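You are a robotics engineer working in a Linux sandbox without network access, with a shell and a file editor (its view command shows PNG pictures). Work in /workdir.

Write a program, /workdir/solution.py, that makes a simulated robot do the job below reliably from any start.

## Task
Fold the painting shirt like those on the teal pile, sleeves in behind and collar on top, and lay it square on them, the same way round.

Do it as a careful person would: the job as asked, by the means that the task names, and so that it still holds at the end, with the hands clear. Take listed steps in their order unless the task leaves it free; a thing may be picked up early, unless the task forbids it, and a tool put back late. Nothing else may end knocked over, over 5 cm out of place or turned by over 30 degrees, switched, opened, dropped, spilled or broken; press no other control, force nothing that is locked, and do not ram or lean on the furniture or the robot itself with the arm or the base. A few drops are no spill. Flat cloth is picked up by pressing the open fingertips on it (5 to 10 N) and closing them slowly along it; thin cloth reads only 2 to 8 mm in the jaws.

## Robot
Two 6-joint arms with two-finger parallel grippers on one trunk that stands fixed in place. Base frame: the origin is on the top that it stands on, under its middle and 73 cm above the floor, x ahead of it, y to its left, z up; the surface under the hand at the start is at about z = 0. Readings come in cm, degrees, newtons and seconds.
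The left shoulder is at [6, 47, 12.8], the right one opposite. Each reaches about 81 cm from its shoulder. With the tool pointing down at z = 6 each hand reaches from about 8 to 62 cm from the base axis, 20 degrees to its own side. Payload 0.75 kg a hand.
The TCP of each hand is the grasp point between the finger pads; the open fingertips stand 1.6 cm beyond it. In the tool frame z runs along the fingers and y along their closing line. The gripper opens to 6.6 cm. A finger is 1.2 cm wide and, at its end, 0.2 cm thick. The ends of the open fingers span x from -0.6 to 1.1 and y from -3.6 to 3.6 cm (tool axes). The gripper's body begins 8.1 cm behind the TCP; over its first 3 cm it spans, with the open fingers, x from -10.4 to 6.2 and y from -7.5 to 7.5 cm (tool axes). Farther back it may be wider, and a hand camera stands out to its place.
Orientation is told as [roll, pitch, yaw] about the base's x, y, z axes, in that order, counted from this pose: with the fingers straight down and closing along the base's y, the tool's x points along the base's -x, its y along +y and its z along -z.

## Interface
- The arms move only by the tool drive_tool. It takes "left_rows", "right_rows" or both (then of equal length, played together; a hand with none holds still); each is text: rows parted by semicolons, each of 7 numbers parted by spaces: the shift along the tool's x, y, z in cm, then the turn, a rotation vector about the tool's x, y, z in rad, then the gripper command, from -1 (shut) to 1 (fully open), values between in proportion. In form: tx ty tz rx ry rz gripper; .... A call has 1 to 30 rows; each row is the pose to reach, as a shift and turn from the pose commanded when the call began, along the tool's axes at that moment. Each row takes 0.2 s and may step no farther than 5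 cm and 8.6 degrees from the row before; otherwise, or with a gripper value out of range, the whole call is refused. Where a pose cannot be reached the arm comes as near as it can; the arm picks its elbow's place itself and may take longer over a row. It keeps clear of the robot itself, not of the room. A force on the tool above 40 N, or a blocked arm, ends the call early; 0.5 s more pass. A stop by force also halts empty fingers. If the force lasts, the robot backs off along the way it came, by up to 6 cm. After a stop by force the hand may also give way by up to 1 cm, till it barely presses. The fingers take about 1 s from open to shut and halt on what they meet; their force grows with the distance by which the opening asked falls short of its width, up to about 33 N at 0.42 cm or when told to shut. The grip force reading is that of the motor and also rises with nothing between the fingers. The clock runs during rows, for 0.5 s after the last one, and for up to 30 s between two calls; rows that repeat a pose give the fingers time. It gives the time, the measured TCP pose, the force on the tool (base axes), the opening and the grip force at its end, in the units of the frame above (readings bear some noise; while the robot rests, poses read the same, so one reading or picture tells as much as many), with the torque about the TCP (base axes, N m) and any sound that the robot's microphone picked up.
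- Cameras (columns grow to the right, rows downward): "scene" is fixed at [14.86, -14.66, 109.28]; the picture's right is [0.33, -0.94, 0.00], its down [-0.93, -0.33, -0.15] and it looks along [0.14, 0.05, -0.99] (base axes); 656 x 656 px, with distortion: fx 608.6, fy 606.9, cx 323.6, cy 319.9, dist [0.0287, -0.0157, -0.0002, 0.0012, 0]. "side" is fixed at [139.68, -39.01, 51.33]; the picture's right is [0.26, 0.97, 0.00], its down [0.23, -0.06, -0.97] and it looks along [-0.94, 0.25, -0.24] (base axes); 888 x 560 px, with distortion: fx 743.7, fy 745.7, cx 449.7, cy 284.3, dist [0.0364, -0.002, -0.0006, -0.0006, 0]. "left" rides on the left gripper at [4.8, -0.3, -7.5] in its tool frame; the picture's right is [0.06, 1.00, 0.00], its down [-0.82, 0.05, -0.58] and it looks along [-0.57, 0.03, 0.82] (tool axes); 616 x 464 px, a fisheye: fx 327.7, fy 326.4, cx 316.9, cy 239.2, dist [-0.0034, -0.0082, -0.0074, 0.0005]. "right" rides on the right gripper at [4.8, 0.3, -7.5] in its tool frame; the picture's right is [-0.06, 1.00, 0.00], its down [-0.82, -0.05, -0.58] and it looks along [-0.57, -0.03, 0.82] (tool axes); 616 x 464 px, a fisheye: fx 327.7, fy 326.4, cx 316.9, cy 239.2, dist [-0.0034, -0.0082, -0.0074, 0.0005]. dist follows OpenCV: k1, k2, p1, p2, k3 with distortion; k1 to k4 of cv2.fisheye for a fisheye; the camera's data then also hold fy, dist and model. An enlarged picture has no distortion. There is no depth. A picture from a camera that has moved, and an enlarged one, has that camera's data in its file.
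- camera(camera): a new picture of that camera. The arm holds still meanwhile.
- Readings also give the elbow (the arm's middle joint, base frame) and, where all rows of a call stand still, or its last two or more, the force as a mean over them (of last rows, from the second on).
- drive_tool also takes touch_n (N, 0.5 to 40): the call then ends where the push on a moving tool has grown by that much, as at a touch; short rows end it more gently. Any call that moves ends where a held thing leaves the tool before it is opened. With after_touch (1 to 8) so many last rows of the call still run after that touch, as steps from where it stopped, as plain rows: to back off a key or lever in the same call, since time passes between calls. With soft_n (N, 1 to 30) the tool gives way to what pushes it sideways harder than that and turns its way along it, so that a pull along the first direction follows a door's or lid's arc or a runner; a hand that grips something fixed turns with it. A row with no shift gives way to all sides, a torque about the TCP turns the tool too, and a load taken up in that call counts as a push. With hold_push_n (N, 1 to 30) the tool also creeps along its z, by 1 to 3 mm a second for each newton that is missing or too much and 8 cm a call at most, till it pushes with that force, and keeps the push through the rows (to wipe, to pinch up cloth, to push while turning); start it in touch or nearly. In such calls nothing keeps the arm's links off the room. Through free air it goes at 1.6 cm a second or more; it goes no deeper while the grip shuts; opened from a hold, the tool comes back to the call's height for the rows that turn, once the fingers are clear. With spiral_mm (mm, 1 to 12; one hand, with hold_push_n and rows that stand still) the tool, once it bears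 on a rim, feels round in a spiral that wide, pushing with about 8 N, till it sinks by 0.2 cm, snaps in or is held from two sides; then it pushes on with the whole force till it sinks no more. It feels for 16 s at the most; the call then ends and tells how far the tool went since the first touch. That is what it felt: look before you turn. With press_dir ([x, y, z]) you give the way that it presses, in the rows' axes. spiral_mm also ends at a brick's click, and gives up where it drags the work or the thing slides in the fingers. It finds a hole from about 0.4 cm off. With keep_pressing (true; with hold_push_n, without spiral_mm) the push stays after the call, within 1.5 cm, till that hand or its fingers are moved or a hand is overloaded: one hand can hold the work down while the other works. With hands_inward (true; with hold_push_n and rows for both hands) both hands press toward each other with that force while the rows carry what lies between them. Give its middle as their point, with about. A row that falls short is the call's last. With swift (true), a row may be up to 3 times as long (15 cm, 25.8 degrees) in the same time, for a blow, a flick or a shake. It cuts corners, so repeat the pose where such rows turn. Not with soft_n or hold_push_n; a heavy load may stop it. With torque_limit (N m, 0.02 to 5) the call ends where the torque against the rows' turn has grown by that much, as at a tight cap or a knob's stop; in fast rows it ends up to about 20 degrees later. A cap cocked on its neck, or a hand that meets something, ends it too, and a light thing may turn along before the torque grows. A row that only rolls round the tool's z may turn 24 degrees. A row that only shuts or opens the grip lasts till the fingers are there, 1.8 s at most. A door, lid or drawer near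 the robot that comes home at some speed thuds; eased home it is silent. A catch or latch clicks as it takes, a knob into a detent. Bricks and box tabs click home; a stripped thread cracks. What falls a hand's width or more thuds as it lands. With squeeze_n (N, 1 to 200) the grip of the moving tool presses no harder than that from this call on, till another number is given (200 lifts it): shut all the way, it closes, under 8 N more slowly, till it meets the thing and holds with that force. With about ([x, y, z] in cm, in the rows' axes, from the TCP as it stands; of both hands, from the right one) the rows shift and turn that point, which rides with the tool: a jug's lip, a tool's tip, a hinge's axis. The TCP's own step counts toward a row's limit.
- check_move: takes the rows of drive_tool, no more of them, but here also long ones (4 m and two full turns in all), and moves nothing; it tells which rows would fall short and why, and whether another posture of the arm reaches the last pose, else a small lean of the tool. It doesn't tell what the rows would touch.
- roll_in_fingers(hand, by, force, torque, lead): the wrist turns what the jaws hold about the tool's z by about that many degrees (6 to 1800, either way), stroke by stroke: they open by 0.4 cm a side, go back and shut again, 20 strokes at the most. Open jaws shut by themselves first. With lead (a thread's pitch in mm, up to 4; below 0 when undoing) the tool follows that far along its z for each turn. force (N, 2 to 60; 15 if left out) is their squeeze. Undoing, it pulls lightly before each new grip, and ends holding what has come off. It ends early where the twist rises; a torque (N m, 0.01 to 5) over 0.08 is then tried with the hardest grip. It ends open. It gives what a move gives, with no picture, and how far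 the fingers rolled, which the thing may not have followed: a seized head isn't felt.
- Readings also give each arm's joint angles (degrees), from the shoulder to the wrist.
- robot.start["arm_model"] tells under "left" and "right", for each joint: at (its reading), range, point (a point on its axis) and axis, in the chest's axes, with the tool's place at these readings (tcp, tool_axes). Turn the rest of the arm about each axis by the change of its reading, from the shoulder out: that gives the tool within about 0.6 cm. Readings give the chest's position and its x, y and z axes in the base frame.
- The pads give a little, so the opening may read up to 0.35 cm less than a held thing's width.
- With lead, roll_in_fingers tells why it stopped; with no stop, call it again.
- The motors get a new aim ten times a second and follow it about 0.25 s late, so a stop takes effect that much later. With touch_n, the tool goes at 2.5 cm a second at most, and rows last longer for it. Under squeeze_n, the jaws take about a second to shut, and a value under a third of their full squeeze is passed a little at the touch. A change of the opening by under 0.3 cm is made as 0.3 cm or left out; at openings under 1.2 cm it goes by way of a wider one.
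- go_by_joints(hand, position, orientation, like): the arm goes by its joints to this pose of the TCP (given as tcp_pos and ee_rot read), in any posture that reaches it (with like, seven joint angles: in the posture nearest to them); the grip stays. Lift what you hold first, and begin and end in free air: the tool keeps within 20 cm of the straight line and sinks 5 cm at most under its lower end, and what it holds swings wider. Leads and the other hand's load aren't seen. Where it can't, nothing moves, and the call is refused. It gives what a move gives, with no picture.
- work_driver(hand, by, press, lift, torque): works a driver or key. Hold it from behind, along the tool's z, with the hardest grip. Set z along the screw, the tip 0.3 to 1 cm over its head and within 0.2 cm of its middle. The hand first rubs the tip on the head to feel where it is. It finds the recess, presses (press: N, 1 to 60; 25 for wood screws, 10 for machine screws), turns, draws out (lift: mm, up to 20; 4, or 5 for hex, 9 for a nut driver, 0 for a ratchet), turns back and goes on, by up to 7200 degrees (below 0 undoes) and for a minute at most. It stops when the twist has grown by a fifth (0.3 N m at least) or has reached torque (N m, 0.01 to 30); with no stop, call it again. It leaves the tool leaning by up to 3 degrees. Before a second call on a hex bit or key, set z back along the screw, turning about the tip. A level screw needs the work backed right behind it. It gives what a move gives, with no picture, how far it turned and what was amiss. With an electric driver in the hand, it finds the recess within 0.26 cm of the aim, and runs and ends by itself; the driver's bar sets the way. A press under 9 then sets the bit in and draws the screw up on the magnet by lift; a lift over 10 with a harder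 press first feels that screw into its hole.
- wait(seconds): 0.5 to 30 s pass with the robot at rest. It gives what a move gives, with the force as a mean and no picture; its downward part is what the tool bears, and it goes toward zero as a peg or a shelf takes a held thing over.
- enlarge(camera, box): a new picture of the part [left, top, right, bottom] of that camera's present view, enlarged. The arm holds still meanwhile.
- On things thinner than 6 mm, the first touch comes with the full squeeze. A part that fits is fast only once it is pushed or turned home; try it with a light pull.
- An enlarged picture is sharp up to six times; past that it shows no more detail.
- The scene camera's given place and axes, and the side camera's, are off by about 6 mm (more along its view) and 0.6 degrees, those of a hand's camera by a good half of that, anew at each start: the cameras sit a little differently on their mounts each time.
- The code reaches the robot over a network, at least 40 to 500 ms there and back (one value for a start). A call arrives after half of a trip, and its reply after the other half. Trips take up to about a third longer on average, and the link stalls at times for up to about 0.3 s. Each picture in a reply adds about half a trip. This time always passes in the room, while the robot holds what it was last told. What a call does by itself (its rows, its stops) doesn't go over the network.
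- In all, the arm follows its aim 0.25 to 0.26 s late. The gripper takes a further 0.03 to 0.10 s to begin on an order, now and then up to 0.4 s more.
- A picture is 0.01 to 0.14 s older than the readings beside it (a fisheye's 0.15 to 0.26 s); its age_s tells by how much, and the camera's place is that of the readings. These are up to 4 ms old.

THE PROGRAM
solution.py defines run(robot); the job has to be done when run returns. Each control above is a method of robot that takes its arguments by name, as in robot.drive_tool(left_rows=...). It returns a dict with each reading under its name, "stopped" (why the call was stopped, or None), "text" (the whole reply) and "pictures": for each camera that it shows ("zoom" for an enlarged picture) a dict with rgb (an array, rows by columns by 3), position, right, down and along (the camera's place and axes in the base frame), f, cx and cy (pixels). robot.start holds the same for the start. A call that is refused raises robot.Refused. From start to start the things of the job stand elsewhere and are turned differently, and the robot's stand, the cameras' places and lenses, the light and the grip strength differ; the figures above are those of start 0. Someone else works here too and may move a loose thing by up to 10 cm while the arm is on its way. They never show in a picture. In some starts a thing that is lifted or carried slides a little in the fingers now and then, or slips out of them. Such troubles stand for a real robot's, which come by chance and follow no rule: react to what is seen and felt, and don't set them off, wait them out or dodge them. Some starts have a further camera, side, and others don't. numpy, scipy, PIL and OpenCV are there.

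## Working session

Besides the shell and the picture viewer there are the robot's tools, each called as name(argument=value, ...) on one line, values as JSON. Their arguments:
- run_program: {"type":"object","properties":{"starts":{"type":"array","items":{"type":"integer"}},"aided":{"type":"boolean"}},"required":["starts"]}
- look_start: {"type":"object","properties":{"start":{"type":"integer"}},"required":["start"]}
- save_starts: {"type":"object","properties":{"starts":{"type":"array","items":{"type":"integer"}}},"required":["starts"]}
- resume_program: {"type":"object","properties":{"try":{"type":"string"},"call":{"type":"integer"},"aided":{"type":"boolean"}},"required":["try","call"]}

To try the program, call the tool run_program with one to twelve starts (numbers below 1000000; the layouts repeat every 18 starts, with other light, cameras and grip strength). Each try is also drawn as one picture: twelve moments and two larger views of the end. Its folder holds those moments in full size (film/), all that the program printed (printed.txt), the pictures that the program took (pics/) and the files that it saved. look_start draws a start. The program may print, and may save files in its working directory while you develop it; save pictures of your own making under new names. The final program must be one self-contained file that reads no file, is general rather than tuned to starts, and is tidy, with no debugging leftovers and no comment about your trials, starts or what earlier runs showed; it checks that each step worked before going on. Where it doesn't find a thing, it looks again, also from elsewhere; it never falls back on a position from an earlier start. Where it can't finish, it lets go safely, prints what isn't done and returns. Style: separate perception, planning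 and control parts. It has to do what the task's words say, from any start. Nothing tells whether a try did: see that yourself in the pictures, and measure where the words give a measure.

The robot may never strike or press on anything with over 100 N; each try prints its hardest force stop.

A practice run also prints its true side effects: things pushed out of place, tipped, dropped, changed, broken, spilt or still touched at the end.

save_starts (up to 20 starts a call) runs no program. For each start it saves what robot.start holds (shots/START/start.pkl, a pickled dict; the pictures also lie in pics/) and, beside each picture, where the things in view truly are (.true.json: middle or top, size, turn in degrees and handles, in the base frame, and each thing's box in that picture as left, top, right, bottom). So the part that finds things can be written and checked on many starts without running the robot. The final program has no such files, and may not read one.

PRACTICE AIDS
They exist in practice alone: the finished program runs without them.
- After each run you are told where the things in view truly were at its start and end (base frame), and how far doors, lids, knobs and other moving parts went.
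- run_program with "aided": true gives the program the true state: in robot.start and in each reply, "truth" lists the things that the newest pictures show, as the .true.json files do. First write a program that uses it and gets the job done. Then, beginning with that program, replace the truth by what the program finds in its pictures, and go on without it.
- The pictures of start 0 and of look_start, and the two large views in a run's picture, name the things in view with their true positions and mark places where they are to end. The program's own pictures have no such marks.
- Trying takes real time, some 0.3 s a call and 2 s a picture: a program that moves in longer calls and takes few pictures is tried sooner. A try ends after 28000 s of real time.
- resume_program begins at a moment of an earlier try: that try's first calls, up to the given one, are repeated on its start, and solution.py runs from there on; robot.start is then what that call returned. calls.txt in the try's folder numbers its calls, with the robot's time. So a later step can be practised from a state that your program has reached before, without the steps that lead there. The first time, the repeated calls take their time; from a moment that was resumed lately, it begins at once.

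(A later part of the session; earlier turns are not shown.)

```bash
cd /workdir && wc -l dev/s*.py dev/dbg.py && cat dev/s1_head.py && cat dev/s4_plan.py
```

```text
    78 dev/s1_head.py
   639 dev/s2_see.py
   385 dev/s3_control.py
   589 dev/s4_plan.py
   484 dev/s5_job.py
    14 dev/side.py
    26 dev/smoke.py
   120 dev/dbg.py
  2335 total
"""Spread a crumpled shirt, fold it like those on the pile and lay it on them.

Lengths are in cm and angles in degrees, in the base frame, unless said otherwise.
"""
import re
from dataclasses import dataclass, replace

import cv2
import numpy as np
from scipy import ndimage, optimize
from scipy.spatial.transform import Rotation

HANDS = ("left", "right")
SIDE = {"left": 1.0, "right": -1.0}


class Setback(Exception):
    """A step did not work; the shirt has to be looked at again."""


class Missed(Setback):
    """The jaws shut on nothing."""


class Perched(Setback):
    """The fingertips have come down on something instead of beside it."""


def unit(vector):
    vector = np.asarray(vector, float)
    return vector / max(np.linalg.norm(vector), 1e-9)


def direction(angle):
    return np.array([np.cos(np.radians(angle)), np.sin(np.radians(angle))])


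def bearing(vector):
    return np.degrees(np.arctan2(vector[1], vector[0]))


def wrapped(angle, period=360.0):
    return (angle + period / 2) % period - period / 2


def at_height(point, z):
    return np.array([point[0], point[1], z], float)


def turn_matrix(rotation_vector):
    return Rotation.from_rotvec(rotation_vector).as_matrix()


@dataclass(frozen=True)
class Place:
    """Where a flat thing lies: a point on it, and the way from its collar toward its other end."""
    origin: np.ndarray
    heading: float

    @property
    def axes(self):
        return np.array([direction(self.heading), direction(self.heading + 90.0)])

    def point(self, ahead, left=0.0):
        return self.points([ahead, left])

    def points(self, local):
        return self.origin + np.asarray(local, float) @ self.axes

    def local(self, points):
        return (np.asarray(points, float) - self.origin) @ self.axes.T

    def moved_like(self, before, after):
        """This place after the rigid motion that takes before to after."""
        return Place(after.points(before.local(self.origin)), self.heading + after.heading - before.heading)

    def differs(self, other):
        return np.linalg.norm(self.origin - other.origin), abs(wrapped(self.heading - other.heading))


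# ---------------------------------------------------------------------------
# Planning: sliding the pile
# ---------------------------------------------------------------------------

# How far the fingers lean forward, and sideways toward the table's edge.
PUSH_LEANS = ((15.0, 3.0), (20.0, 3.0), (25.0, 3.0), (30.0, 3.0), (35.0, 3.0), (20.0, 9.0), (32.0, 9.0))
PUSH_HEIGHT = 1.1
PUSH_RUN_UP = 3.3
PUSH_TWIST = 2.3
MOST_SLANT = 5.0
FRICTION_RADIUS = 8.6
DOCK_FARTHEST = 41.5
FOOT_ROOM = 4.0
AXLE = 6.0

# Furniture may stand beside the table, behind and to the left of this point.
ROOM_CORNER = np.array([23.0, 60.0])
ROBOT_FEET = ((np.zeros(2), MAST_FOOT), (SHOULDER["left"][:2], 11.5))


def room(place):
    """How far the pile is from the robot's feet; pushed against one, it would ride up on it."""
    return min(outside(place, PILE_HALF, foot) - radius for foot, radius in ROBOT_FEET)


@dataclass(frozen=True)
class Push:
    """An arc along which two fingertips can slide the pile without losing it; way is counted from its heading."""
    start: Place
    way: float
    length: float
    turn: float

    @classmethod
    def between(cls, start, end):
        chord, turn = end.origin - start.origin, wrapped(end.heading - start.heading)
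        return cls(start, bearing(chord.T) - start.heading - turn / 2,
                   np.maximum(np.linalg.norm(chord, axis=-1) / np.sinc(turn / 360.0), 1e-3), turn)

    def place(self, share=1.0):
        turn = share * self.turn
        chord = share * self.length * np.sinc(turn / 360.0) * direction(self.start.heading + self.way + turn / 2)
        return Place(self.start.origin + chord, self.start.heading + turn)

    def first_part(self, longest):
        """As much of the push as can be made without a look."""
        share = 1.0 if self.length < longest else 1.0 - 0.62 * longest / self.length
        return Push(self.start, self.way, share * self.length, share * self.turn)

    @property
    def slant(self):
        return wrapped(self.way, 90.0)

    @property
    def face(self):
        """Half the depth and half the width of the pile as seen by the fingers."""
        return PILE_HALF if round((self.way - self.slant) / 90.0) % 2 == 0 else PILE_HALF[::-1]

    @property
    def contact(self):
        """Where the line of the needed force meets the pushed side, to the left of its middle."""
        return -np.radians(self.turn) / self.length * FRICTION_RADIUS ** 2

    @property
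    def crowding(self):
        """By how much the wrist has too little room at the start."""
        tip, way = self.fingers(0.0, PUSH_RUN_UP)
        wrist = tip - 5.5 * direction(way)
        return max(9.0 - np.linalg.norm(np.maximum((wrist - ROOM_CORNER) * [1, -1], 0.0)), 0.0)

    @property
    def effort(self):
        return 18.0 + self.length + 0.3 * self.slant ** 2 + 0.2 * self.contact ** 2

    @property
    def cost(self):
        """Pushes on the rounded fold or on the collar end tend to shift the shirts against each other."""
        end = {0: 15.0, 2: 30.0}.get(round((self.way - self.slant) / 90.0) % 4, 0.0)
        return self.effort + end + 3.0 * self.crowding + 9.0 * max(FOOT_ROOM - room(self.place()), 0.0)

    def fingers(self, share, back=0.0):
        """The point between the fingertips, and the way they push; a long side settles a little askew on them."""
        place, limit = self.place(share), self.face[1] - 5.2
        facing = Place(place.origin, place.heading + self.way - self.slant)
        return (facing.point(-self.face[0] - back, np.clip(self.contact, -limit, limit)),
                facing.heading + PUSH_TWIST * direction(self.way - self.slant)[1])

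    def stages(self, run_up=PUSH_RUN_UP):
        return [(0.0, run_up)] + [(share, 0.0) for share in np.linspace(0, 1, 7)] + [(1.0, PUSH_RUN_UP)]

    def steady(self):
        return abs(self.slant) < MOST_SLANT and abs(self.contact) < self.face[1] - 4.0

    def pusher(self, spare=0.0):
        """The hand and the lean with which the whole push is within reach, or None."""
        stages = [self.fingers(share, back) for share, back in self.stages()[::2]]
        for lean in PUSH_LEANS:
            for hand in HANDS:
                if all(within_reach(hand, at_height(tip, PUSH_HEIGHT), pointing(push_lean(lean, way)[None]), spare)[0]
                       and (lean[0] < 24.0 or motor_leads(hand, tip, way)) for tip, way in stages):
                    return hand, lean
        return None

    def path(self, run_up, askew):
        """The poses of the pushing hand, given by how much its fingers truly stand turned."""
        hand, lean = self.pusher()
        stages = [self.fingers(share, back) for share, back in self.stages(run_up)]
        tip, middle = stages[4]
        yaw = middle if all(motor_leads(hand, *stage) for stage in stages[::2]) else middle + 180.0
        natural = bearing(outward(hand, tip))
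        yaw = natural + wrapped(yaw - natural) - askew
        return [hand_pose(hand, at_height(tip, PUSH_HEIGHT), yaw + way - middle, push_lean(lean, way))
                for tip, way in stages]

    def clear(self, bounds, obstacles, spare=0.0):
        least_room = min(FOOT_ROOM, room(self.start), max(room(self.place()), 1.5)) - 0.5
        for share, back in self.stages():
            place, (tip, _) = self.place(share), self.fingers(share, back)
            if np.any(place.origin > np.maximum(bounds, self.start.origin + 0.01)) or room(place) < least_room:
                return False
            if len(obstacles) and (np.linalg.norm(obstacles - tip, axis=1).min() < 5.0
                                   or (share > 0.3 and outside(place, PILE_HALF, obstacles).min() < 1.0)):
                return False
        return self.pusher(spare) is not None and retrievable(self.place())


def retrievable(place):
    """Whether a pile before the robot could be pushed back to the left, even if it had gone somewhat too far."""
    overshot = Place(place.point(1.0, -2.0), place.heading + 3.0)
    return place.origin[1] > 15.0 or Push(overshot, 90.0, 10.0, -30.0).pusher() is not None


def push_lean(lean, way):
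    """The fingertips lead, so that they meet the lowest shirt alone; the one nearer the table's edge is kept higher."""
    across = direction(way - 90.0)
    return lean[0] * direction(way) + lean[1] * across[0] * across


def motor_leads(hand, tip, way):
    """Whether the wrist rolls far enough to turn the gripper's motor that way, where a lean lifts it."""
    return abs(wrapped(way - bearing(outward(hand, tip)))) < WRIST_ROLL - 5.0


def plan_pushes(start, goals, bounds, obstacles=()):
    """The cheapest pushes, three at the most, that take the pile to one of the goals (place, cost), or None.

    bounds limits the x and y of its middle, so that it stays on the table; obstacles are points to keep off.
    """
    ends = Place(np.array([goal.origin for goal, _ in goals]), np.array([goal.heading for goal, _ in goals]))
    extras = np.array([extra for _, extra in goals])

    def finished(cost, pushes, most):
        place = pushes[-1].place() if pushes else start
        arcs = Push.between(place, ends)
        fitting = np.flatnonzero(np.abs(arcs.slant) < MOST_SLANT)
        lasts = [(Push.between(place, goals[k][0]), extras[k])
                 for k in fitting[np.argsort((arcs.effort + extras)[fitting])[:most]]]
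        return [(cost + last.cost + extra, pushes + [last]) for last, extra in lasts if last.steady()]

    def extended(cost, pushes, step, bends):
        arcs = [Push(pushes[-1].place() if pushes else start, way, length, bend * length)
                for way in (0.0, 90.0, 180.0, 270.0) for bend in np.linspace(-4.2, 4.2, bends)
                for length in np.arange(3.0, 30.0, step)]
        return [(cost + push.cost, pushes + [push]) for push in arcs if push.steady()]

    def cheapest(plans):
        return next((pushes for _, pushes in sorted(plans, key=lambda plan: plan[0])
                     if all(push.clear(bounds, obstacles, 1.3 * (push is not pushes[0])) for push in pushes[::-1])), None)

    return (cheapest(finished(0.0, [], len(goals)) + [plan for first in extended(0.0, [], 1.5, 15)
                                                      for plan in finished(*first, 4)])
            or cheapest(plan for first in extended(0.0, [], 4.0, 7) if first[1][0].clear(bounds, obstacles)
                        for second in extended(*first, 4.0, 7) for plan in finished(*second, 2)))


def dock_leeway(pile, packet):
    """By how much the pile could be farther off and still let the packet be pinched and drawn onto it."""
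    corners = pile.local(packet.place.points(packet.half * [[1.0, 0.7], [1.0, -0.7]]))
    gap = -PILE_HALF[0] - corners[:, 0].max()
    reach = np.linalg.norm(pile.point(8.8, -6.5) - SHOULDER["right"][:2])
    return min(gap - 4.2, 16.0 - gap, (5.5 - abs(corners[:, 1].mean())) / 1.5,
               (20.0 - abs(wrapped(pile.heading - packet.place.heading))) / 4.0,
               DOCK_FARTHEST + 2.0 - pile.origin[0], (70.0 - reach) / 1.3)


def dock_goals(packet):
    axle, heading = packet.place.point(-AXLE), packet.place.heading
    places = [Place(axle + (AXLE + packet.half[0] + gap + PILE_HALF[0]) * direction(heading + swing), heading + swing + skew)
              for gap in np.arange(5.0, 10.1, 1.0) for swing in np.arange(-15.0, 16.0, 3.0)
              for skew in np.arange(-15.0, 10.0, 4.0)]
    return [(place, 14.0 * max(2.2 - leeway, 0.0) + 0.5 * abs(place.heading - heading + 3.0))
            for place in places for leeway in [dock_leeway(place, packet)] if leeway > 0.5 and retrievable(place)]


def goals_near(place):
    shifts = [np.array([x, y]) for x in np.arange(-1.8, 2.0, 0.9) for y in np.arange(-1.8, 2.0, 0.9) if np.hypot(x, y) < 2.1]
    return [(Place(place.origin + shift, place.heading + turn), 4.0 * shift @ shift + 0.5 * abs(turn))
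            for shift in shifts for turn in (-12.0, -8.0, -4.0, 0.0, 4.0, 8.0, 12.0)]


# ---------------------------------------------------------------------------
# Planning: pinches and the ways that the cloth is taken along
# ---------------------------------------------------------------------------

OTHER = {"left": "right", "right": "left"}
LAY_REACH = 12.5
LAY_SLACK = 1.0
CUFF_LINE = 9.8
HEM_GRIP = 40.0
HEM_LINE = 10.5
HEM_STROKE = 1.5
HALF_FOLD_LINE = 24.4
COLLAR_SLANT = 25.0
COLLAR_INSIDE = (3.6, 2.8)
COLLAR_RAISE = 11.0
COLLAR_ARC = 0.42
COLLAR_WIDEN = 0.3
TOWED = Place(np.array([12.0, -17.5]), 30.0)
UNTOWED = Place(np.array([33.0, -4.0]), 180.0)
TOW_LAG = 12.0
CORNER_INSIDE = {"left": 3.4, "right": 2.8}
CLIMB_STRETCH = 0.5
FLOWER_LAG = 0.4
CLIMB_WIDEN = 0.5

# The hands' x, z, forward lean and slack: the hem swings out and is drawn back over the table, face down.
LIFT = ((36.0, 20.0, 0.0, 0.0), (40.0, 38.0, 10.0, 0.0), (44.0, 46.0, 25.0, 0.0))
SWING = ((52.0, 41.0, 50.0, 0.0), (56.0, 39.0, 85.0, 0.0), (56.0, 35.0, 80.0, 0.0), (46.0, 31.0, 80.0, 0.0),
         (36.0, 20.0, 65.0, 0.0))
LANDING = ((28.0, 11.0, 35.0, 0.0), (24.0, 7.5, 20.0, 0.4), (20.5, 3.5, 10.0, 0.9), (18.5, 1.3, 5.0, 1.0),
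           (13.3, 1.0, 0.0, 0.0))

# Where the point between the hands is, and how far they have turned about it.
HALF_TURN = ((35.0, 4.0, 42.0, 50.0), (31.0, 8.0, 34.0, 105.0), (31.0, 5.0, 12.0, 105.0), (31.0, -3.0, 1.5, 105.0))
TURNED_COLLAR = Place(np.array([30.0, -7.0]), 75.0)

# How far the packet has yet to go, the grips' height and, where it is looked at, the flower's.
# Held high, the packet hardly drags at the pile's top shirt.
CLIMB = ((22.0, 8.5, None), (14.0, 12.5, None), (5.9, 12.5, 9.5), (3.7, 10.0, None), (2.1, 7.8, 7.1), (0.0, 5.5, None))


@dataclass
class Pinch:
    """A pinch of an edge: one fingertip stays on the cloth at spot, and the other sweeps the edge toward it."""
    pose: Pose
    spot: np.ndarray
    out: np.ndarray
    opening: float
    inward: np.ndarray

    def varied(self, tilt, farther_in=0.0):
        """The same pinch with the sweeping fingertip lower, and moved into the cloth."""
        shift = farther_in * self.inward
        return replace(self, spot=self.spot + shift, pose=tool_pose(self.pose.tip + at_height(shift, 0.0), self.pose.yaw,
                                                                    self.pose.lean - tilt * self.out))


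def edge_pinch(hand, edge, out, inside, opening, lean=(0.0, 0.0), near=None, z=0.0):
    out = unit(out)
    spot = np.asarray(edge, float) - inside * out
    middle = spot + out * opening / 2
    shut = hand_pose(hand, at_height(spot, z), jaw_yaw(hand, middle, out, near), lean, level=True)
    return Pinch(hand_pose(hand, at_height(middle, z), shut.yaw, shut.lean, level=True), spot, out, opening, -out)
< truncated lines 354-392 >
... is drawn out on the table."""
    start = 14.0 if len(poses) == 2 else -8.0
    return {hand: [hand_pose(hand, point, -90.0 * SIDE[hand]) for point in
                   ((38.0, SIDE[hand] * start, min(pose.tip[2], 36.0)), (24.0, SIDE[hand] * 15.0, 2.0))]
            for hand, pose in poses.items()}


def remedies(sprawl):
    """What may help a shirt that lies lengthwise, short of laying it anew; a hand stands for the sleeve on its side."""
    if area(sprawl.mask) < 1000.0:
        return []
    rumpled = max(sprawl.faults[name] for name in ("body", "wrinkles", "beyond")) > 1.0
    short = [hand for hand in sorted(HANDS, key=lambda hand: sprawl.reaches[SIDE[hand]])
             if sprawl.reaches[SIDE[hand]] < LAY_REACH or (not rumpled and sprawl.spread.tucked(SIDE[hand]) > MOST_TUCKED)]
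    return short + ["brush"] * bool(short) + ["collar"] * bool(sprawl.faults["collar"] > 1.0 and not rumpled)


def lay_paths(holds, middle, stages):
    """The stages as poses of the hands that hold the shoulders; a little slack lets the sleeves land outward."""
    apart = holds["left"][1] + holds["right"][1]
    most = np.clip((apart - 15.0) / 2, 0.0, 4.0 * LAY_SLACK)
    return {hand: [hand_pose(hand, [x + ahead * (z < 15.0), middle + SIDE[hand] * (out - most * slack), z], -90.0 * SIDE[hand],
                             lean_apart(hand, apart - 2 * most * slack) + [lean, 0.0])
                   for x, z, lean, slack in stages]
            for hand, (ahead, out) in holds.items()}


def half_turn_paths(holds):
    """Sets the shoulders down turned so far that each hand will next take the other one."""
    half = (holds["left"][1] + holds["right"][1]) / 2
    lean = max(np.linalg.norm(lean_apart("left", 2.0 * half)), 10.0)
    return {hand: [hand_pose(hand, at_height([x, y] + SIDE[hand] * half * direction(90.0 - turn), z),
                             -90.0 * SIDE[hand] - turn, -SIDE[hand] * lean * direction(90.0 - turn))
                   for x, y, z, turn in HALF_TURN] for hand in HANDS}


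def drag_plan(tip, out, end, z=0.0):
    """The hand, the pinch and the path that drag the cloth by a tip to the given end."""
    def by(hand):
        goal = np.array([end[0], SIDE[hand] * max(SIDE[hand] * end[1], -16.0)])
        if np.linalg.norm(tip - SHOULDER[hand][:2]) > (60.0 if hand == "right" else 68.0):
            raise Setback(f"the {hand} hand can't reach the shirt")
        pinch, way = edge_pinch(hand, tip, out, 3.0, 5.0, z=z), unit(goal - tip)
        yaw = pinch.pose.yaw + np.clip(wrapped(bearing(way) - bearing(out)), -60.0, 60.0)
        side = np.array([goal[0], tip[1] + 0.55 * (goal[1] - tip[1])])
        return hand, pinch, [hand_pose(hand, at_height(pinch.spot, z + 6.0), pinch.pose.yaw, pinch.pose.lean)] + [
            hand_pose(hand, at_height(point, up), yaw) for point, up in ((side, z + 7.0), (goal - 2.0 * way, 5.0), (goal, 1.5))]

    return first_feasible(by, [("right",), ("left",)])


def draw_apart_plan(mask, skip):
    """Drags a heap by a tip toward the side with more room, which brings out the shoulders."""
    side = -1.0 if GRID[mask][:, 1].mean() > -8.0 else 1.0
    tips = outer_tips(mask, np.array([0.1, 0.33 * side]))
    return first_feasible(drag_plan, [(tip, out, (28.0, 12.0 if side > 0 else np.clip(tip[1] - 20.0, -32.0, -19.0)))
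                                      for tip, out in tips[skip:] + tips[:skip]])


def shift_plan(mask, shift):
    """Drags the cloth by a leading tip so that it moves by about that much."""
    return first_feasible(drag_plan, [(tip, out, np.clip(tip + shift + 4.0 * unit(shift), (17.0, -32.0), (44.0, 22.0)))
                                      for tip, out in outer_tips(mask, 3.0 * unit(shift))])


def trailing_paths(place):
    """Both hands slide the body away from the collar, which draws out what is tucked under there."""
    return {hand: [hand_pose(hand, at_height(place.point(ahead, SIDE[hand] * 12.5), 0.3), -55.0 * SIDE[hand])
                   for ahead in np.arange(24.0, 33.1, 1.5)] for hand in HANDS}


def brush_paths(place):
    """Both hands stroke from the middle of the back outward, which turns out sleeves that lie on it."""
    return {hand: [hand_pose(hand, at_height(place.point(11.0, SIDE[hand] * out), 0.6), place.heading - 90.0 * SIDE[hand],
                             [0.0, -30.0 * SIDE[hand]] @ place.axes) for out in np.arange(5.5, 22.0, 1.0)]
            for hand in HANDS}


def working_place(own, aside):
    """Where the shirt should lie to have its own side folded: shifted toward the hand that has to reach across."""
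    return Place(np.array([5.8, -SIDE[own] * aside]), 0.0)


def folding_place(own):
    """Where the shirt is pulled by the side that is held; the second side's pull leaves the collar in the middle."""
    return working_place(own, 3.0) if own == "left" else Place(np.array([5.8, 0.0]), 4.0)


def slide_paths(spread, goal, folded):
    """Two fingertips pressed on the leading side, near its ends, take the shirt to the goal."""
    place = spread.place
    far = "left" if goal.point(25.0)[1] > place.point(25.0)[1] else "right"
    side = SIDE[far]
    out = -0.5 if side in folded else min(spread.side(side, 36.0), HEM[1]) - 2.2
    spots = {far: (36.0, side * out), OTHER[far]: (7.5, side * 7.2)}
    length = max(np.linalg.norm(goal.points(spot) - place.points(spot)) for spot in spots.values())
    stages = [Place(place.origin + share * (goal.origin - place.origin),
                    place.heading + share * (goal.heading - place.heading))
              for share in np.linspace(0.0, 1.0, 2 + int(length / 1.5))]
    paths = {}
    for hand, spot in spots.items():
        ends = [hand_pose(hand, at_height(end.points(spot), 0.3), bearing(outward(hand, goal.points(spot))))
                for end in (place, goal)]
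        lean = max((end.lean for end in ends), key=np.linalg.norm)
        paths[hand] = [hand_pose(hand, at_height(stage.points(spot), 0.3), ends[1].yaw, lean) for stage in stages]
    return paths


def first_feasible(plan, choices):
    """The plan for the first of the choices that the arms can carry out."""
    for choice in choices:
        try:
            return plan(*choice)
        except Setback:
            continue
    raise Setback("the cloth is out of reach")


def side_pinches(spread, own):
    """The own hand takes the cuff; the other reaches across for the side, near the hem."""
    side, place = SIDE[own], spread.place
    grip = min(HEM_GRIP, spread.hem(12.0 * side) - 2.4)

    def across(ahead, slant):
        edge = place.point(ahead, side * spread.side(side, ahead))
        return edge_pinch(OTHER[own], edge, direction(place.heading + side * slant), 2.4, 4.6, z=0.2)

    return {own: edge_pinch(own, place.points(spread.cuff(side, 14.5)), [-0.1, side] @ place.axes, 2.2, 4.6),
            OTHER[own]: first_feasible(across, [(grip - short, slant) for short in (0.0, 3.0)
                                                for slant in (118.0, 130.0, 140.0)])}


def pull_paths(place, goal, grips):
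    """Lifts what is held a little and pulls the shirt by it from place to goal."""
    return {hand: [hand_pose(hand, at_height(where.points(place.local(grip.tip[:2])), 2.0), grip.yaw, grip.lean)
                   for where in (place, goal)] for hand, grip in grips.items()}


def side_fold_paths(place, own, grips):
    """Arcs that turn the side that is held over its fold line."""
    side, paths = SIDE[own], {}
    for hand, grip in grips.items():
        ahead, out = place.local(grip.tip[:2])
        line, rest, trail = (CUFF_LINE, 1.6, 22.0) if hand == own else (HEM_LINE, 2.0, 0.0)
        radius = side * out - line
        height = radius + 1.0 if hand != own else 0.9 * radius
        paths[hand] = [hand_pose(hand, at_height(place.point(ahead, side * (line + radius * np.cos(np.pi * share))),
                                                 height * np.sin(np.pi * share) + rest * share),
                                 grip.yaw, grip.lean + [0.0, -side * trail * share] @ place.axes)
                       for share in (0.2, 0.33, 0.5, 0.67, 0.8, 0.92, 1.0)]
    return paths


def collar_pinches(strip):
    """Pinches of the strip's two corners at the collar end, each through the body and the side that lies on it."""
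    pinches = {}
    for hand in HANDS:
        side = SIDE[hand]
        aside = side * (strip.side(side, 6.0) - COLLAR_INSIDE[1])
        spot = strip.place.point(strip.top(aside) + COLLAR_INSIDE[0], aside)
        yaw = strip.place.heading - side * (90.0 + COLLAR_SLANT)
        pinches[hand] = edge_pinch(hand, spot, direction(yaw - 90.0 * side), 0.0, 5.2, 26.0 * direction(yaw), near=yaw)
    return pinches


def raising_paths(grips):
    """Lifts the collar, which draws the hem back from the table's edge."""
    return {hand: [hand_pose(hand, grip.tip + [0.0, 0.0, share * COLLAR_RAISE], grip.yaw, grip.lean) for share in (0.3, 1.0)]
            for hand, grip in grips.items()}


def half_fold_paths(strip, grips, drawn_back):
    """Arcs that take the collar past the hem; the jaws end as the mirror image of how they began."""
    paths = {}
    for hand, grip in grips.items():
        (ahead, out), side = strip.place.local(grip.tip[:2]), SIDE[hand]
        span, paths[hand] = 2.0 * (HALF_FOLD_LINE - ahead), []
        for share in (0.2, 0.35, 0.5, 0.65, 0.8, 0.92, 1.0):
            tip = strip.place.point(ahead - drawn_back + span * share, out + side * COLLAR_WIDEN * share)
            height = 2.3 * share + COLLAR_ARC * span * max(np.sin(np.pi * share), 0.0) ** 0.8
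            yaw = grip.yaw + 2.0 * COLLAR_SLANT * side * share
            paths[hand].append(hand_pose(hand, at_height(tip, height), yaw, 30.0 * direction(yaw)))
    return paths


def towed(packet):
    place = packet.place
    return np.all(np.less(Place(place.point(-AXLE), place.heading).differs(TOWED), (7.0, 15.0))) and dock_goals(packet)


def tow_heading(place):
    """The heading within the range through which the right wrist can roll."""
    return wrapped(place.heading - 280.0) + 280.0


def tow_pinch(packet):
    place = packet.place
    return edge_pinch("right", place.point(packet.half[0]), direction(place.heading), 2.6, 5.0,
                      near=tow_heading(place) - 250.0).varied(5.0)


def course_to_dock(place):
    """The stops (axle, first heading, last heading) that take a packet round to its place behind the dock."""
    start, heading = place.point(-AXLE), tow_heading(place)
    corner = place.point(-AXLE + np.clip(start[0] - 31.0, 0.0, 16.0))
    course = heading + wrapped(bearing(TOWED.origin - corner) - heading, 180.0)
    if np.linalg.norm(TOWED.origin - corner) < 5.0:
        course = heading
    final = TOWED.heading + 360.0 + np.clip(0.3 * (TOWED.heading + 360.0 - course), -TOW_LAG, TOW_LAG)
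    return (corner, heading, course), (TOWED.origin, course, final)


def course_back(place):
    """The stops that leave a packet with its collar away from the robot, where both hands can take the shoulders."""
    start, heading = place.point(-AXLE), tow_heading(place)
    course = heading + wrapped(bearing(UNTOWED.origin - start) - heading, 180.0)
    if np.linalg.norm(UNTOWED.origin - start) < 5.0:
        course = heading
    return (start, heading, course), (UNTOWED.origin, course, UNTOWED.heading - TOW_LAG)


def tow_path(packet, grip, course):
    """Takes the packet by its fold like a cart by its shaft, turning it about its axle at each stop of the course."""
    place, heading = packet.place, tow_heading(packet.place)
    shaft = place.local(grip.tip[:2]) + [AXLE, 0.0]
    stops = [(place.point(-AXLE), heading)]
    for axle, first, last in course:
        stops += [(axle, way) for way in np.linspace(first, last, 2 + int(abs(last - first) / 10))]
    return [hand_pose("right", at_height(Place(axle, way).points(shaft), 1.8), grip.yaw + way - heading)
            for axle, way in stops], direction(stops[-1][1])


def surface(pile, point):
    """How high the table or the pile is under the point."""
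    return PILE_TOP * np.clip(1.0 - outside(pile, PILE_HALF, point) / 4.0, 0.0, 1.0)


def corner_pinches(packet, pile):
    """Pinches near both ends of the fold; the left jaws close askew, so that their wrist can lean away from the robot."""
    place, pinches = packet.place, {}
    for hand, way, lean in (("left", np.clip(12.0, place.heading - 25.0, place.heading), 20.0), ("right", place.heading, -28.0)):
        edge = place.point(packet.half[0], SIDE[hand] * (packet.half[1] - CORNER_INSIDE[hand]))
        pinch = edge_pinch(hand, edge, direction(way), 2.6, 5.0, lean * direction(way - 90.0) - 7.0 * direction(way),
                           near=way - 90.0, z=surface(pile, edge))
        pinches[hand] = replace(pinch, inward=[-0.4, -0.8 * SIDE[hand]] @ place.axes)
    return pinches


def climb_poses(packet, grips, goal, short, z):
    """The hands at that height, with the packet's middle so far short of the goal.

    The more the way turns to the left, the more the right hand truly gains on the left one, which is made up for.
    """
    poses, skew = {}, np.clip(0.04 * (goal.heading - 21.0), 0.0, 0.3)
    for hand, grip in grips.items():
        tip = goal.points(packet.place.local(grip.tip[:2])
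                          + [SIDE[hand] * skew - CLIMB_STRETCH - short, SIDE[hand] * CLIMB_WIDEN])
        poses[hand] = hand_pose(hand, at_height(tip, z), grip.yaw + wrapped(goal.heading - packet.place.heading),
                                [0.0, -20.0 * SIDE[hand]] @ goal.axes)
    return poses


def lowered(pose, pile):
    """Where to let go of the fold when the way onto the pile is broken off."""
    drop = max(pose.tip[2] - CLIMB[-1][1], 0.0)
    return pose.shifted(at_height(0.4 * drop * direction(pile.heading), -drop))


def pull_off_plan(packet, pile):
    """Drags the shirt off the pile by the right side of its collar end."""
    edge = packet.place.point(-packet.half[0] + 5.0, -packet.half[1])
    return drag_plan(edge, direction(packet.place.heading - 90.0), (28.0, -32.0), surface(pile, edge))


def viewing_pose(hand, target):
    """A pose from which the hand's camera looks down on the target past the fingers, widest along x if it can."""
    choices = [(np.hypot(x, y) + 0.3 * turn - 1.6 * distance, -SIDE[hand] * (90.0 - turn), (x, y), distance)
               for x in range(-36, 37, 9) for y in range(-36, 37, 9) for turn in (0, 30, 60, 90)
               for distance in (54.0, 46.0, 38.0)]
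    for _, yaw, lean, distance in sorted(choices):
        axes = tool_pose([0, 0, 0], yaw, lean).axes
        sight = axes @ [-np.sin(np.radians(8.0)), 0.0, np.cos(np.radians(8.0))]
        tip = at_height(target, 0.0) - distance * sight + axes @ [-4.8, 0.0, 7.5 + FINGERTIP]
        if tip[0] > 14.0 and abs(tip[1]) < 58.0 and within_reach(hand, tip + [-1.0, 0.0, 0.5], axes[None, :, 2])[0]:
            return tool_pose(tip, yaw, lean)
    return None
```

```bash
cd /workdir && cat dev/s3_control.py
```

```text
# ---------------------------------------------------------------------------
# Control: arm geometry
# ---------------------------------------------------------------------------

SHOULDER = {hand: np.array([6.0, 47.0 * SIDE[hand], 12.8]) for hand in HANDS}
TOOL_DOWN = np.diag([-1.0, 1.0, -1.0])
WRIST_TO_TCP = 20.0
WRIST_REACH = 57.0
WRIST_ROLL = 163.0
FINGERTIP = 1.6
FULL_OPENING = 6.6
ARM_LENGTH = 60.6
COLUMN_CLEARANCE = 19.0
MAST_CLEARANCE = 14.0
LONGEST_ROW = 4.9
PARKED = {"left": (29.0, 56.0, 31.0), "right": (30.0, -48.0, 28.0)}
EXTRA_LEANS = np.array([(x, y) for x in range(-90, 91, 2) for y in range(-90, 91, 2) if np.hypot(x, y) <= 90], float)


@dataclass
class Pose:
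    position: np.ndarray
    axes: np.ndarray

    def shifted(self, shift):
        return Pose(self.position + np.asarray(shift, float), self.axes)

    def toward(self, other, share):
        turn = Rotation.from_matrix(self.axes.T @ other.axes).as_rotvec()
        return Pose(self.position + share * (other.position - self.position),
                    self.axes @ turn_matrix(share * turn))

    def angle_to(self, other):
        return np.degrees(Rotation.from_matrix(self.axes.T @ other.axes).magnitude())

    @property
    def tip(self):
        return self.position + FINGERTIP * self.axes[:, 2]

    @property
    def yaw(self):
        """The turn about the vertical that remains once the lean is taken out."""
        upright = Rotation.align_vectors([[0, 0, -1.0]], [self.axes[:, 2]])[0].as_matrix() @ self.axes
        return bearing(-upright[:2, 0])

    @property
    def lean(self):
        return np.degrees(np.arccos(np.clip(-self.axes[2, 2], -1.0, 1.0))) * unit(self.axes[:2, 2])


def outward(hand, point):
    return unit(np.asarray(point, float)[:2] - SHOULDER[hand][:2])


def tool_pose(tip, yaw, lean=(0.0, 0.0)):
    """The pose with the fingertips at tip, closing across yaw, and pointing lean degrees off straight down."""
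    axes = turn_matrix(np.radians([lean[1], -lean[0], 0.0])) @ turn_matrix([0, 0, np.radians(yaw)]) @ TOOL_DOWN
    return Pose(np.asarray(tip, float) - FINGERTIP * axes[:, 2], axes)


def pointing(leans):
    """The direction of the fingers for each lean."""
    angle = np.radians(np.linalg.norm(leans, axis=-1, keepdims=True))
    return np.concatenate([np.radians(leans) * np.sinc(angle / np.pi), -np.cos(angle)], axis=-1)


def within_reach(hand, tip, fingers, spare=0.0):
    """For each finger direction, whether the wrist is neither too far out, too near the robot nor bent too far."""
    wrist = np.asarray(tip, float) - (WRIST_TO_TCP + FINGERTIP) * fingers
    arm = wrist - SHOULDER[hand]
    length, span = np.linalg.norm(arm, axis=1), np.linalg.norm(arm[:, :2], axis=1)
    aside = SIDE[hand] * wrist[:, 1]
    clear = wrist[:, 0] > 17.8 - 0.25 * aside
    slope = np.arctan2(span, arm[:, 2]) + np.arccos(np.minimum(length / ARM_LENGTH, 1.0))
    bend = np.sin(slope) * np.sum(arm[:, :2] * fingers[:, :2], axis=1) / span + np.cos(slope) * fingers[:, 2]
    body = (np.asarray(tip, float) - 11.0 * fingers)[:, :2]
    clear &= np.linalg.norm(body - SHOULDER[hand][:2], axis=1) > COLUMN_CLEARANCE
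    clear &= np.linalg.norm(body, axis=1) > MAST_CLEARANCE
    return clear & (length > 16.0) & (length < WRIST_REACH - spare) & (bend > np.cos(np.radians(118.0)))


def leaning_pose(hand, tip, yaw, lean=(0.0, 0.0), level=False):
    """tool_pose with the least further lean that the arm needs, or None; level keeps the fingertips equally high."""
    way = bearing(outward(hand, tip))
    yaw = way + np.clip(yaw - way if abs(yaw - way) < 215.0 else wrapped(yaw - way), -WRIST_ROLL, WRIST_ROLL)
    leans = np.asarray(lean, float) + EXTRA_LEANS
    cost = np.linalg.norm(EXTRA_LEANS, axis=1)
    if level:
        askew = np.abs(leans @ direction(yaw + 90.0))
        cost = np.where((askew < 12.0) & (np.linalg.norm(leans, axis=1) < 52.0), cost + 6.0 * askew, np.inf)
    cost[~within_reach(hand, tip, pointing(leans))] = np.inf
    best = np.argmin(cost)
    return tool_pose(tip, yaw, leans[best]) if np.isfinite(cost[best]) else None


def hand_pose(hand, tip, yaw, lean=(0.0, 0.0), level=False):
    pose = leaning_pose(hand, tip, yaw, lean, level)
    if pose is None:
        raise Setback(f"the {hand} hand can't reach {np.round(tip, 1)}")
    return pose


def arm_joints(hand, pose):
    """How far the shoulder and the elbow are bent, and how far out the wrist is."""
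    arm = pose.position - WRIST_TO_TCP * pose.axes[:, 2] - SHOULDER[hand]
    half, span = np.arccos(min(np.linalg.norm(arm) / ARM_LENGTH, 1.0)), np.linalg.norm(arm[:2])
    return np.degrees([np.arctan2(span, arm[2]) - half, 2.0 * half]), span


@dataclass(frozen=True)
class Slack:
    """Friction holds the shoulder and the elbow back while they lift, so the command has to lead the hand."""
    lifting: tuple = (0.0, 0.0)
    lead: tuple = (0.0, 0.0, 0.0)

    def after(self, hand, last, pose):
        (bends, span), radial = arm_joints(hand, pose), at_height(outward(hand, pose.position), 0.0)
        lifting = np.clip(self.lifting + (arm_joints(hand, last)[0] - bends) / 0.8, 0.0, 1.0)
        lags = np.radians([0.0156 * span - 0.6, -0.15] + lifting * [0.0414 * span + 0.6, 1.1])
        elbow = SHOULDER[hand] + ARM_LENGTH / 2 * np.dot(direction(bends[0]), [[0.0, 0.0, 1.0], radial])
        change = np.cross(np.cross(radial, [0.0, 0.0, 1.0]), lags @ (pose.position - [SHOULDER[hand], elbow])) - self.lead
        room = max(LONGEST_ROW - np.linalg.norm(pose.position - last.position), 0.0)
        return Slack(lifting, self.lead + unit(change) * min(np.linalg.norm(change), room))


def jaw_yaw(hand, point, closing, near=None):
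    """The yaw, nearest to near or to the arm's own direction, at which the jaws close along the given line."""
    near = bearing(outward(hand, point)) if near is None else near
    return near + wrapped(bearing(closing) + 90.0 - near, 180.0)


# ---------------------------------------------------------------------------
# Control: motion
# ---------------------------------------------------------------------------

class Arms:
    """Moves the hands along paths given in the base frame."""

    ROWS_PER_CALL = 30
    TURN_PER_ROW = 8.0
    LOOK_HEIGHT = 4.5
    PINCH_VARIANTS = ((0.0, 0.0), (6.0, 1.0), (-3.0, 2.0))

    def __init__(self, robot):
        self.robot = robot
        self.reading = robot.start if "time" in robot.start else robot.wait(seconds=0.5)
        self.offset = {hand: np.zeros(3) for hand in HANDS}
        self.aim = {hand: self.pose(hand) for hand in HANDS}
        self.slack = {hand: Slack() for hand in HANDS}
        self.jaws = {hand: self.opening(hand) if self.opening(hand) > 1.5 else 0.0 for hand in HANDS}

    def pose(self, hand):
        turn = Rotation.from_euler("xyz", self.reading[f"{hand}_ee_rot"], degrees=True)
        return Pose(self.reading[f"{hand}_tcp_pos"] - self.offset[hand], turn.as_matrix() @ TOOL_DOWN)

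    def register(self, hand, shift):
        """Notes by how much this hand's readings are off from the top view, where it now works."""
        self.aim[hand] = self.aim[hand].shifted(self.offset[hand] - at_height(shift, 0.0))
        self.offset[hand] = at_height(shift, 0.0)

    def reachable(self, hand, pose):
        """The pose itself, or the same fingertips with the lean that the arm needs."""
        tip = pose.tip + self.offset[hand]
        if within_reach(hand, tip, pose.axes[None, :, 2], spare=-1.5)[0]:
            return pose
        leaning = leaning_pose(hand, tip, pose.yaw, pose.lean)
        return pose if leaning is None else leaning.shifted(-self.offset[hand])

    def opening(self, hand):
        return self.reading[f"{hand}_opening"]

    def order(self, control, **arguments):
        try:
            self.reading = control(**arguments)
        except self.robot.Refused as refusal:
            raise Setback(str(refusal)) from refusal

    def drive(self, steps, push=None, **options):
        """One call with a list of (pose, jaw opening) for each hand; returns how many of the rows were run.

        With push, the hands press straight down with that force meanwhile.
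        """
        rows, slacks = {}, {}
        if push is not None:
            down = unit(sum(self.aim[hand].axes.T @ [0.0, 0.0, -1.0] for hand in steps))
            options.update(hold_push_n=push, press_dir=down.tolist())
        for hand, sequence in steps.items():
            last, slack = self.aim[hand], self.slack[hand]
            start, numbers, slacks[hand] = last.shifted(slack.lead), [], []
            for pose, jaws in sequence:
                slack, last = slack if "hold_push_n" in options else slack.after(hand, last, pose), pose
                slacks[hand].append(slack)
                numbers.append((*start.axes.T @ (pose.position + slack.lead - start.position),
                                *Rotation.from_matrix(start.axes.T @ pose.axes).as_rotvec(),
                                2.0 * jaws / FULL_OPENING - 1.0))
            rows[f"{hand}_rows"] = "; ".join(" ".join(f"{value:.4f}" for value in row) for row in numbers)
        self.order(self.robot.drive_tool, **rows, **options)
        short = re.search(r"(\w+) hand out of reach.*?row (\d+)", self.reading["text"])
        done = int(short[2]) if short else len(next(iter(steps.values())))
        for hand, sequence in steps.items():
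            (self.aim[hand], self.jaws[hand]), self.slack[hand] = sequence[done - 1], slacks[hand][done - 1]
            if self.reading["stopped"] or (short and short[1] == hand):
                self.aim[hand], self.slack[hand] = self.pose(hand), Slack()
        return done

    def subdivided(self, stops, step):
        """The stops, each a pose for every hand, with as many more between them as rows of that length need."""
        last, rows = self.aim, []
        for stop in stops:
            count = int(np.ceil(max(max(np.linalg.norm(pose.position - last[hand].position) / step,
                                        last[hand].angle_to(pose) / self.TURN_PER_ROW, 1.0)
                                    for hand, pose in stop.items()) - 1e-6))
            rows += [{hand: last[hand].toward(pose, (k + 1) / count) for hand, pose in stop.items()}
                     for k in range(count)]
            last = stop
        return rows

    def follow(self, paths, step=4.0, jaws=None, **options):
        """Runs through equally long lists of poses, one list a hand, at about step cm a row."""
        stops = self.subdivided([dict(zip(paths, poses)) for poses in zip(*paths.values())], step)
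        stops = [{hand: self.reachable(hand, pose) for hand, pose in stop.items()} for stop in stops]
        shortfalls = 0
        while stops:
            stops = self.subdivided(stops, min(step + 1.5, LONGEST_ROW))
            rows = stops[:self.ROWS_PER_CALL]
            done = self.drive({hand: [(row[hand], self.jaws[hand] if jaws is None else jaws) for row in rows]
                               for hand in paths}, **options)
            if done < len(rows):
                shortfalls += 4 if "other arm" in self.reading["text"] else 1
            if self.reading["stopped"] or shortfalls > 6:
                raise Setback(self.reading["stopped"] or "the way is out of reach")
            stops = stops[done:]

    def move(self, poses, **options):
        self.follow({hand: [pose] for hand, pose in poses.items()}, **options)

    def set_jaws(self, hands, opening, rows=1, **options):
        self.drive({hand: [(self.aim[hand], self.jaws[hand] + (opening - self.jaws[hand]) * (k + 1) / rows)
                           for k in range(rows)] for hand in hands}, **options)

    def settle(self, poses):
        """Takes out what the soft joints leave of the way, sideways; returns the poses to ask for."""
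        return {hand: pose.shifted(0.8 * (pose.position - self.pose(hand).position) * [1, 1, 0])
                for hand, pose in poses.items()}

    def arrive(self, paths, **options):
        """Follows the paths and then makes up for what the hands have fallen short by."""
        self.follow(paths, **options)
        self.move(self.settle({hand: path[-1] for hand, path in paths.items()}))

    def carry(self, paths, **options):
        """Takes cloth along the paths; if a hand loses it, both go back the way they came."""
        paths = {hand: [self.aim[hand]] + path for hand, path in paths.items()}
        try:
            self.arrive({hand: path[1:] for hand, path in paths.items()}, **options)
            self.check_grips(paths)
        except Setback as setback:
            passed = np.argmin(sum(np.linalg.norm([pose.position - self.aim[hand].position for pose in path], axis=1)
                                   for hand, path in paths.items()))
            self.follow({hand: path[passed:0:-1] + [path[0].shifted([0, 0, 1.0])] for hand, path in paths.items()},
                        **options)
            raise Missed(str(setback)) from setback

    def take_hold(self, hand, pinch, push=8.0):
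        """Presses the open fingertips on the cloth and shuts them along it; returns where they took hold."""
        sweep = at_height(-pinch.out * pinch.opening / 2, 0.0)
        self.drive({hand: [(self.aim[hand], pinch.opening)] * 8}, push)
        grip = Pose(self.pose(hand).position + sweep, pinch.pose.axes)
        done = self.drive({hand: [(self.aim[hand].shifted(share * sweep), pinch.opening * (1 - share))
                                  for share in (0.25, 0.5, 0.75, 1.0)]}, push)
        if done < 4 or self.reading["stopped"]:
            self.set_jaws([hand], 0.0, 2)
        else:
            self.aim[hand] = self.aim[hand].shifted([0, 0, self.pose(hand).position[2] - self.aim[hand].position[2]])
        return grip

    def pinch(self, pinches, least):
        """Takes hold with each hand, anew tilted and farther in while the jaws hold less than that much cloth."""
        grips = {}
        for variant in self.PINCH_VARIANTS:
            rest = {hand: pinch.varied(*variant) for hand, pinch in pinches.items() if hand not in grips}
            poses = {hand: pinch.pose for hand, pinch in rest.items()}
            self.move({hand: pose.shifted([0, 0, 3.0]) for hand, pose in poses.items()}, step=1.5,
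                      jaws=max(pinch.opening for pinch in rest.values()))
            self.move({hand: pose.shifted([0, 0, 1.8]) for hand, pose in self.settle(poses).items()}, step=1.5)
            for hand, pinch in rest.items():
                grip = self.take_hold(hand, pinch)
                if self.holds(hand) and self.opening(hand) > least:
                    grips[hand] = grip
                else:
                    self.drive({hand: [(self.aim[hand].shifted(at_height(pinch.out * opening / 2, 0.3)), opening)
                                       for opening in (1.5, 3.0)]})
            if len(grips) == len(pinches):
                return grips
        raise Missed("the jaws took too little cloth")

    def slide(self, paths, jaws=1.5, push=4.0):
        """Presses the fingertips on the cloth at the paths' first poses and takes it along them."""
        self.hover({hand: path[0] for hand, path in paths.items()}, 1.2, jaws)
        self.set_jaws(paths, jaws, 6, hold_push_n=push)
        self.drive({hand: [(pose.shifted([0, 0, 1.2]), jaws) for pose in path[1:]] for hand, path in paths.items()},
                   hold_push_n=push)
        self.move({hand: self.aim[hand].shifted([0, 0, 8.0]) for hand in paths}, step=2.5)

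    def stroke(self, paths, jaws=5.0, push=1.5):
        """Draws the fingertips lightly over the cloth along the paths."""
        self.hover({hand: path[0] for hand, path in paths.items()}, 1.2, jaws)
        self.drive({hand: [(self.aim[hand], jaws)] * 6 for hand in paths}, push)
        self.drive({hand: [(pose.shifted([0, 0, 1.2]), jaws) for pose in path[1:]] for hand, path in paths.items()}, push)
        self.move({hand: self.aim[hand].shifted([0, 0, 8.0]) for hand in paths}, step=2.5)

    def sweep(self, hand, path):
        """Takes the open fingertips along the path at the height of the table, which they feel for at its start."""
        self.hover({hand: path[0]}, 1.0)
        self.drive({hand: [(self.aim[hand], FULL_OPENING)] * 9}, 3.0)
        height = self.pose(hand).tip[2]
        if height > 2.0:
            raise Perched("the fingertips have come down on something")
        self.move({hand: path[0].shifted([0, 0, 11.0])})
        if height > -0.5:
            path = [pose.shifted([0, 0, height - pose.tip[2]]) for pose in path]
        self.hover({hand: path[0]}, 0.0)
        self.follow({hand: path[1:]}, step=1.2)
        self.move({hand: path[-1].shifted([0, 0, 13.0])})

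    def holds(self, hand):
        return self.jaws[hand] == 0.0 and 0.07 < self.opening(hand) < 2.0

    def check_grips(self, hands):
        for hand in hands:
            if not self.holds(hand):
                raise Setback(f"the cloth has slipped out of the {hand} hand")

    def release(self, strokes, opening=2.2, rise=8.0):
        """Opens the jaws, strokes the pinched edge flat along the given shifts and lifts the hands."""
        self.set_jaws(strokes, opening, 2)
        self.follow({hand: [hand_pose(hand, self.aim[hand].tip + at_height(stroke, up), self.aim[hand].yaw,
                                      self.aim[hand].lean) for up in (0.3, rise)]
                     for hand, stroke in strokes.items()}, step=2.0)

    def release_edge(self, hands, out):
        """Opens the jaws outward, so that the cloth stays where the inner fingertips have it, and lifts the hands."""
        self.drive({hand: [(self.aim[hand].shifted(at_height(out * opening / 2, 0.0)), opening)
                           for opening in (1.5, 3.0)] for hand in hands})
        self.follow({hand: [self.aim[hand].shifted(at_height(1.5 * out, up)) for up in (0.5, 9.0)] for hand in hands},
                    step=2.0)

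    def go_by_joints(self, hand, pose):
        """Goes through free air, which also makes the commanded pose a known one again."""
        turn = Rotation.from_matrix(pose.axes @ TOOL_DOWN).as_euler("xyz", degrees=True)
        way = bearing(outward(hand, pose.position))
        posture = [-SIDE[hand] * way, 0.0, 0.0, 90.0, 0.0, 70.0, SIDE[hand] * wrapped(pose.yaw - way)]
        self.order(self.robot.go_by_joints, hand=hand, position=pose.position.tolist(), orientation=turn.tolist(),
                   like=[float(angle) for angle in posture])
        self.aim[hand], self.slack[hand] = self.pose(hand) if self.reading["stopped"] else pose, Slack()

    def go(self, hand, pose):
        """Goes by the joints; where the robot finds no way, it first edges nearer in a straight line."""
        self.register(hand, (0.0, 0.0))
        for _ in range(3):
            try:
                self.go_by_joints(hand, pose)
                break
            except Setback:
                self.move({hand: self.aim[hand].shifted(0.35 * (pose.tip - self.aim[hand].tip) + [0.0, 0.0, 3.0])})
        else:
            self.go_by_joints(hand, pose)
        if self.reading["stopped"]:
            raise Setback(self.reading["stopped"])

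    def hover(self, poses, height, jaws=FULL_OPENING):
        """Brings the hands over the poses, well apart at first, and down to that height above them."""
        middle = np.mean([pose.tip for pose in poses.values()], axis=0)
        for hand, pose in sorted(poses.items(), key=lambda item: item[1].tip[0]):
            aside = np.clip(13.0 - np.linalg.norm(pose.tip - middle), 0.0, 6.0) * (len(poses) - 1) * SIDE[hand]
            self.go(hand, hand_pose(hand, pose.tip + [0.0, aside, 14.0], pose.yaw, pose.lean))
        self.follow({hand: [pose.shifted([0, 0, height + 5.0]), pose.shifted([0, 0, height])]
                     for hand, pose in poses.items()}, step=3.0, jaws=jaws)

    def park(self, hands=HANDS):
        """Takes the hands out of the way; first the one that is farther out, as the other would run into it."""
        for hand in sorted(hands, key=lambda hand: -self.aim[hand].position[0]):
            pose = hand_pose(hand, PARKED[hand], 0.0)
            if np.linalg.norm(self.aim[hand].position - pose.position) > 0.1:
                self.go(hand, pose)
```

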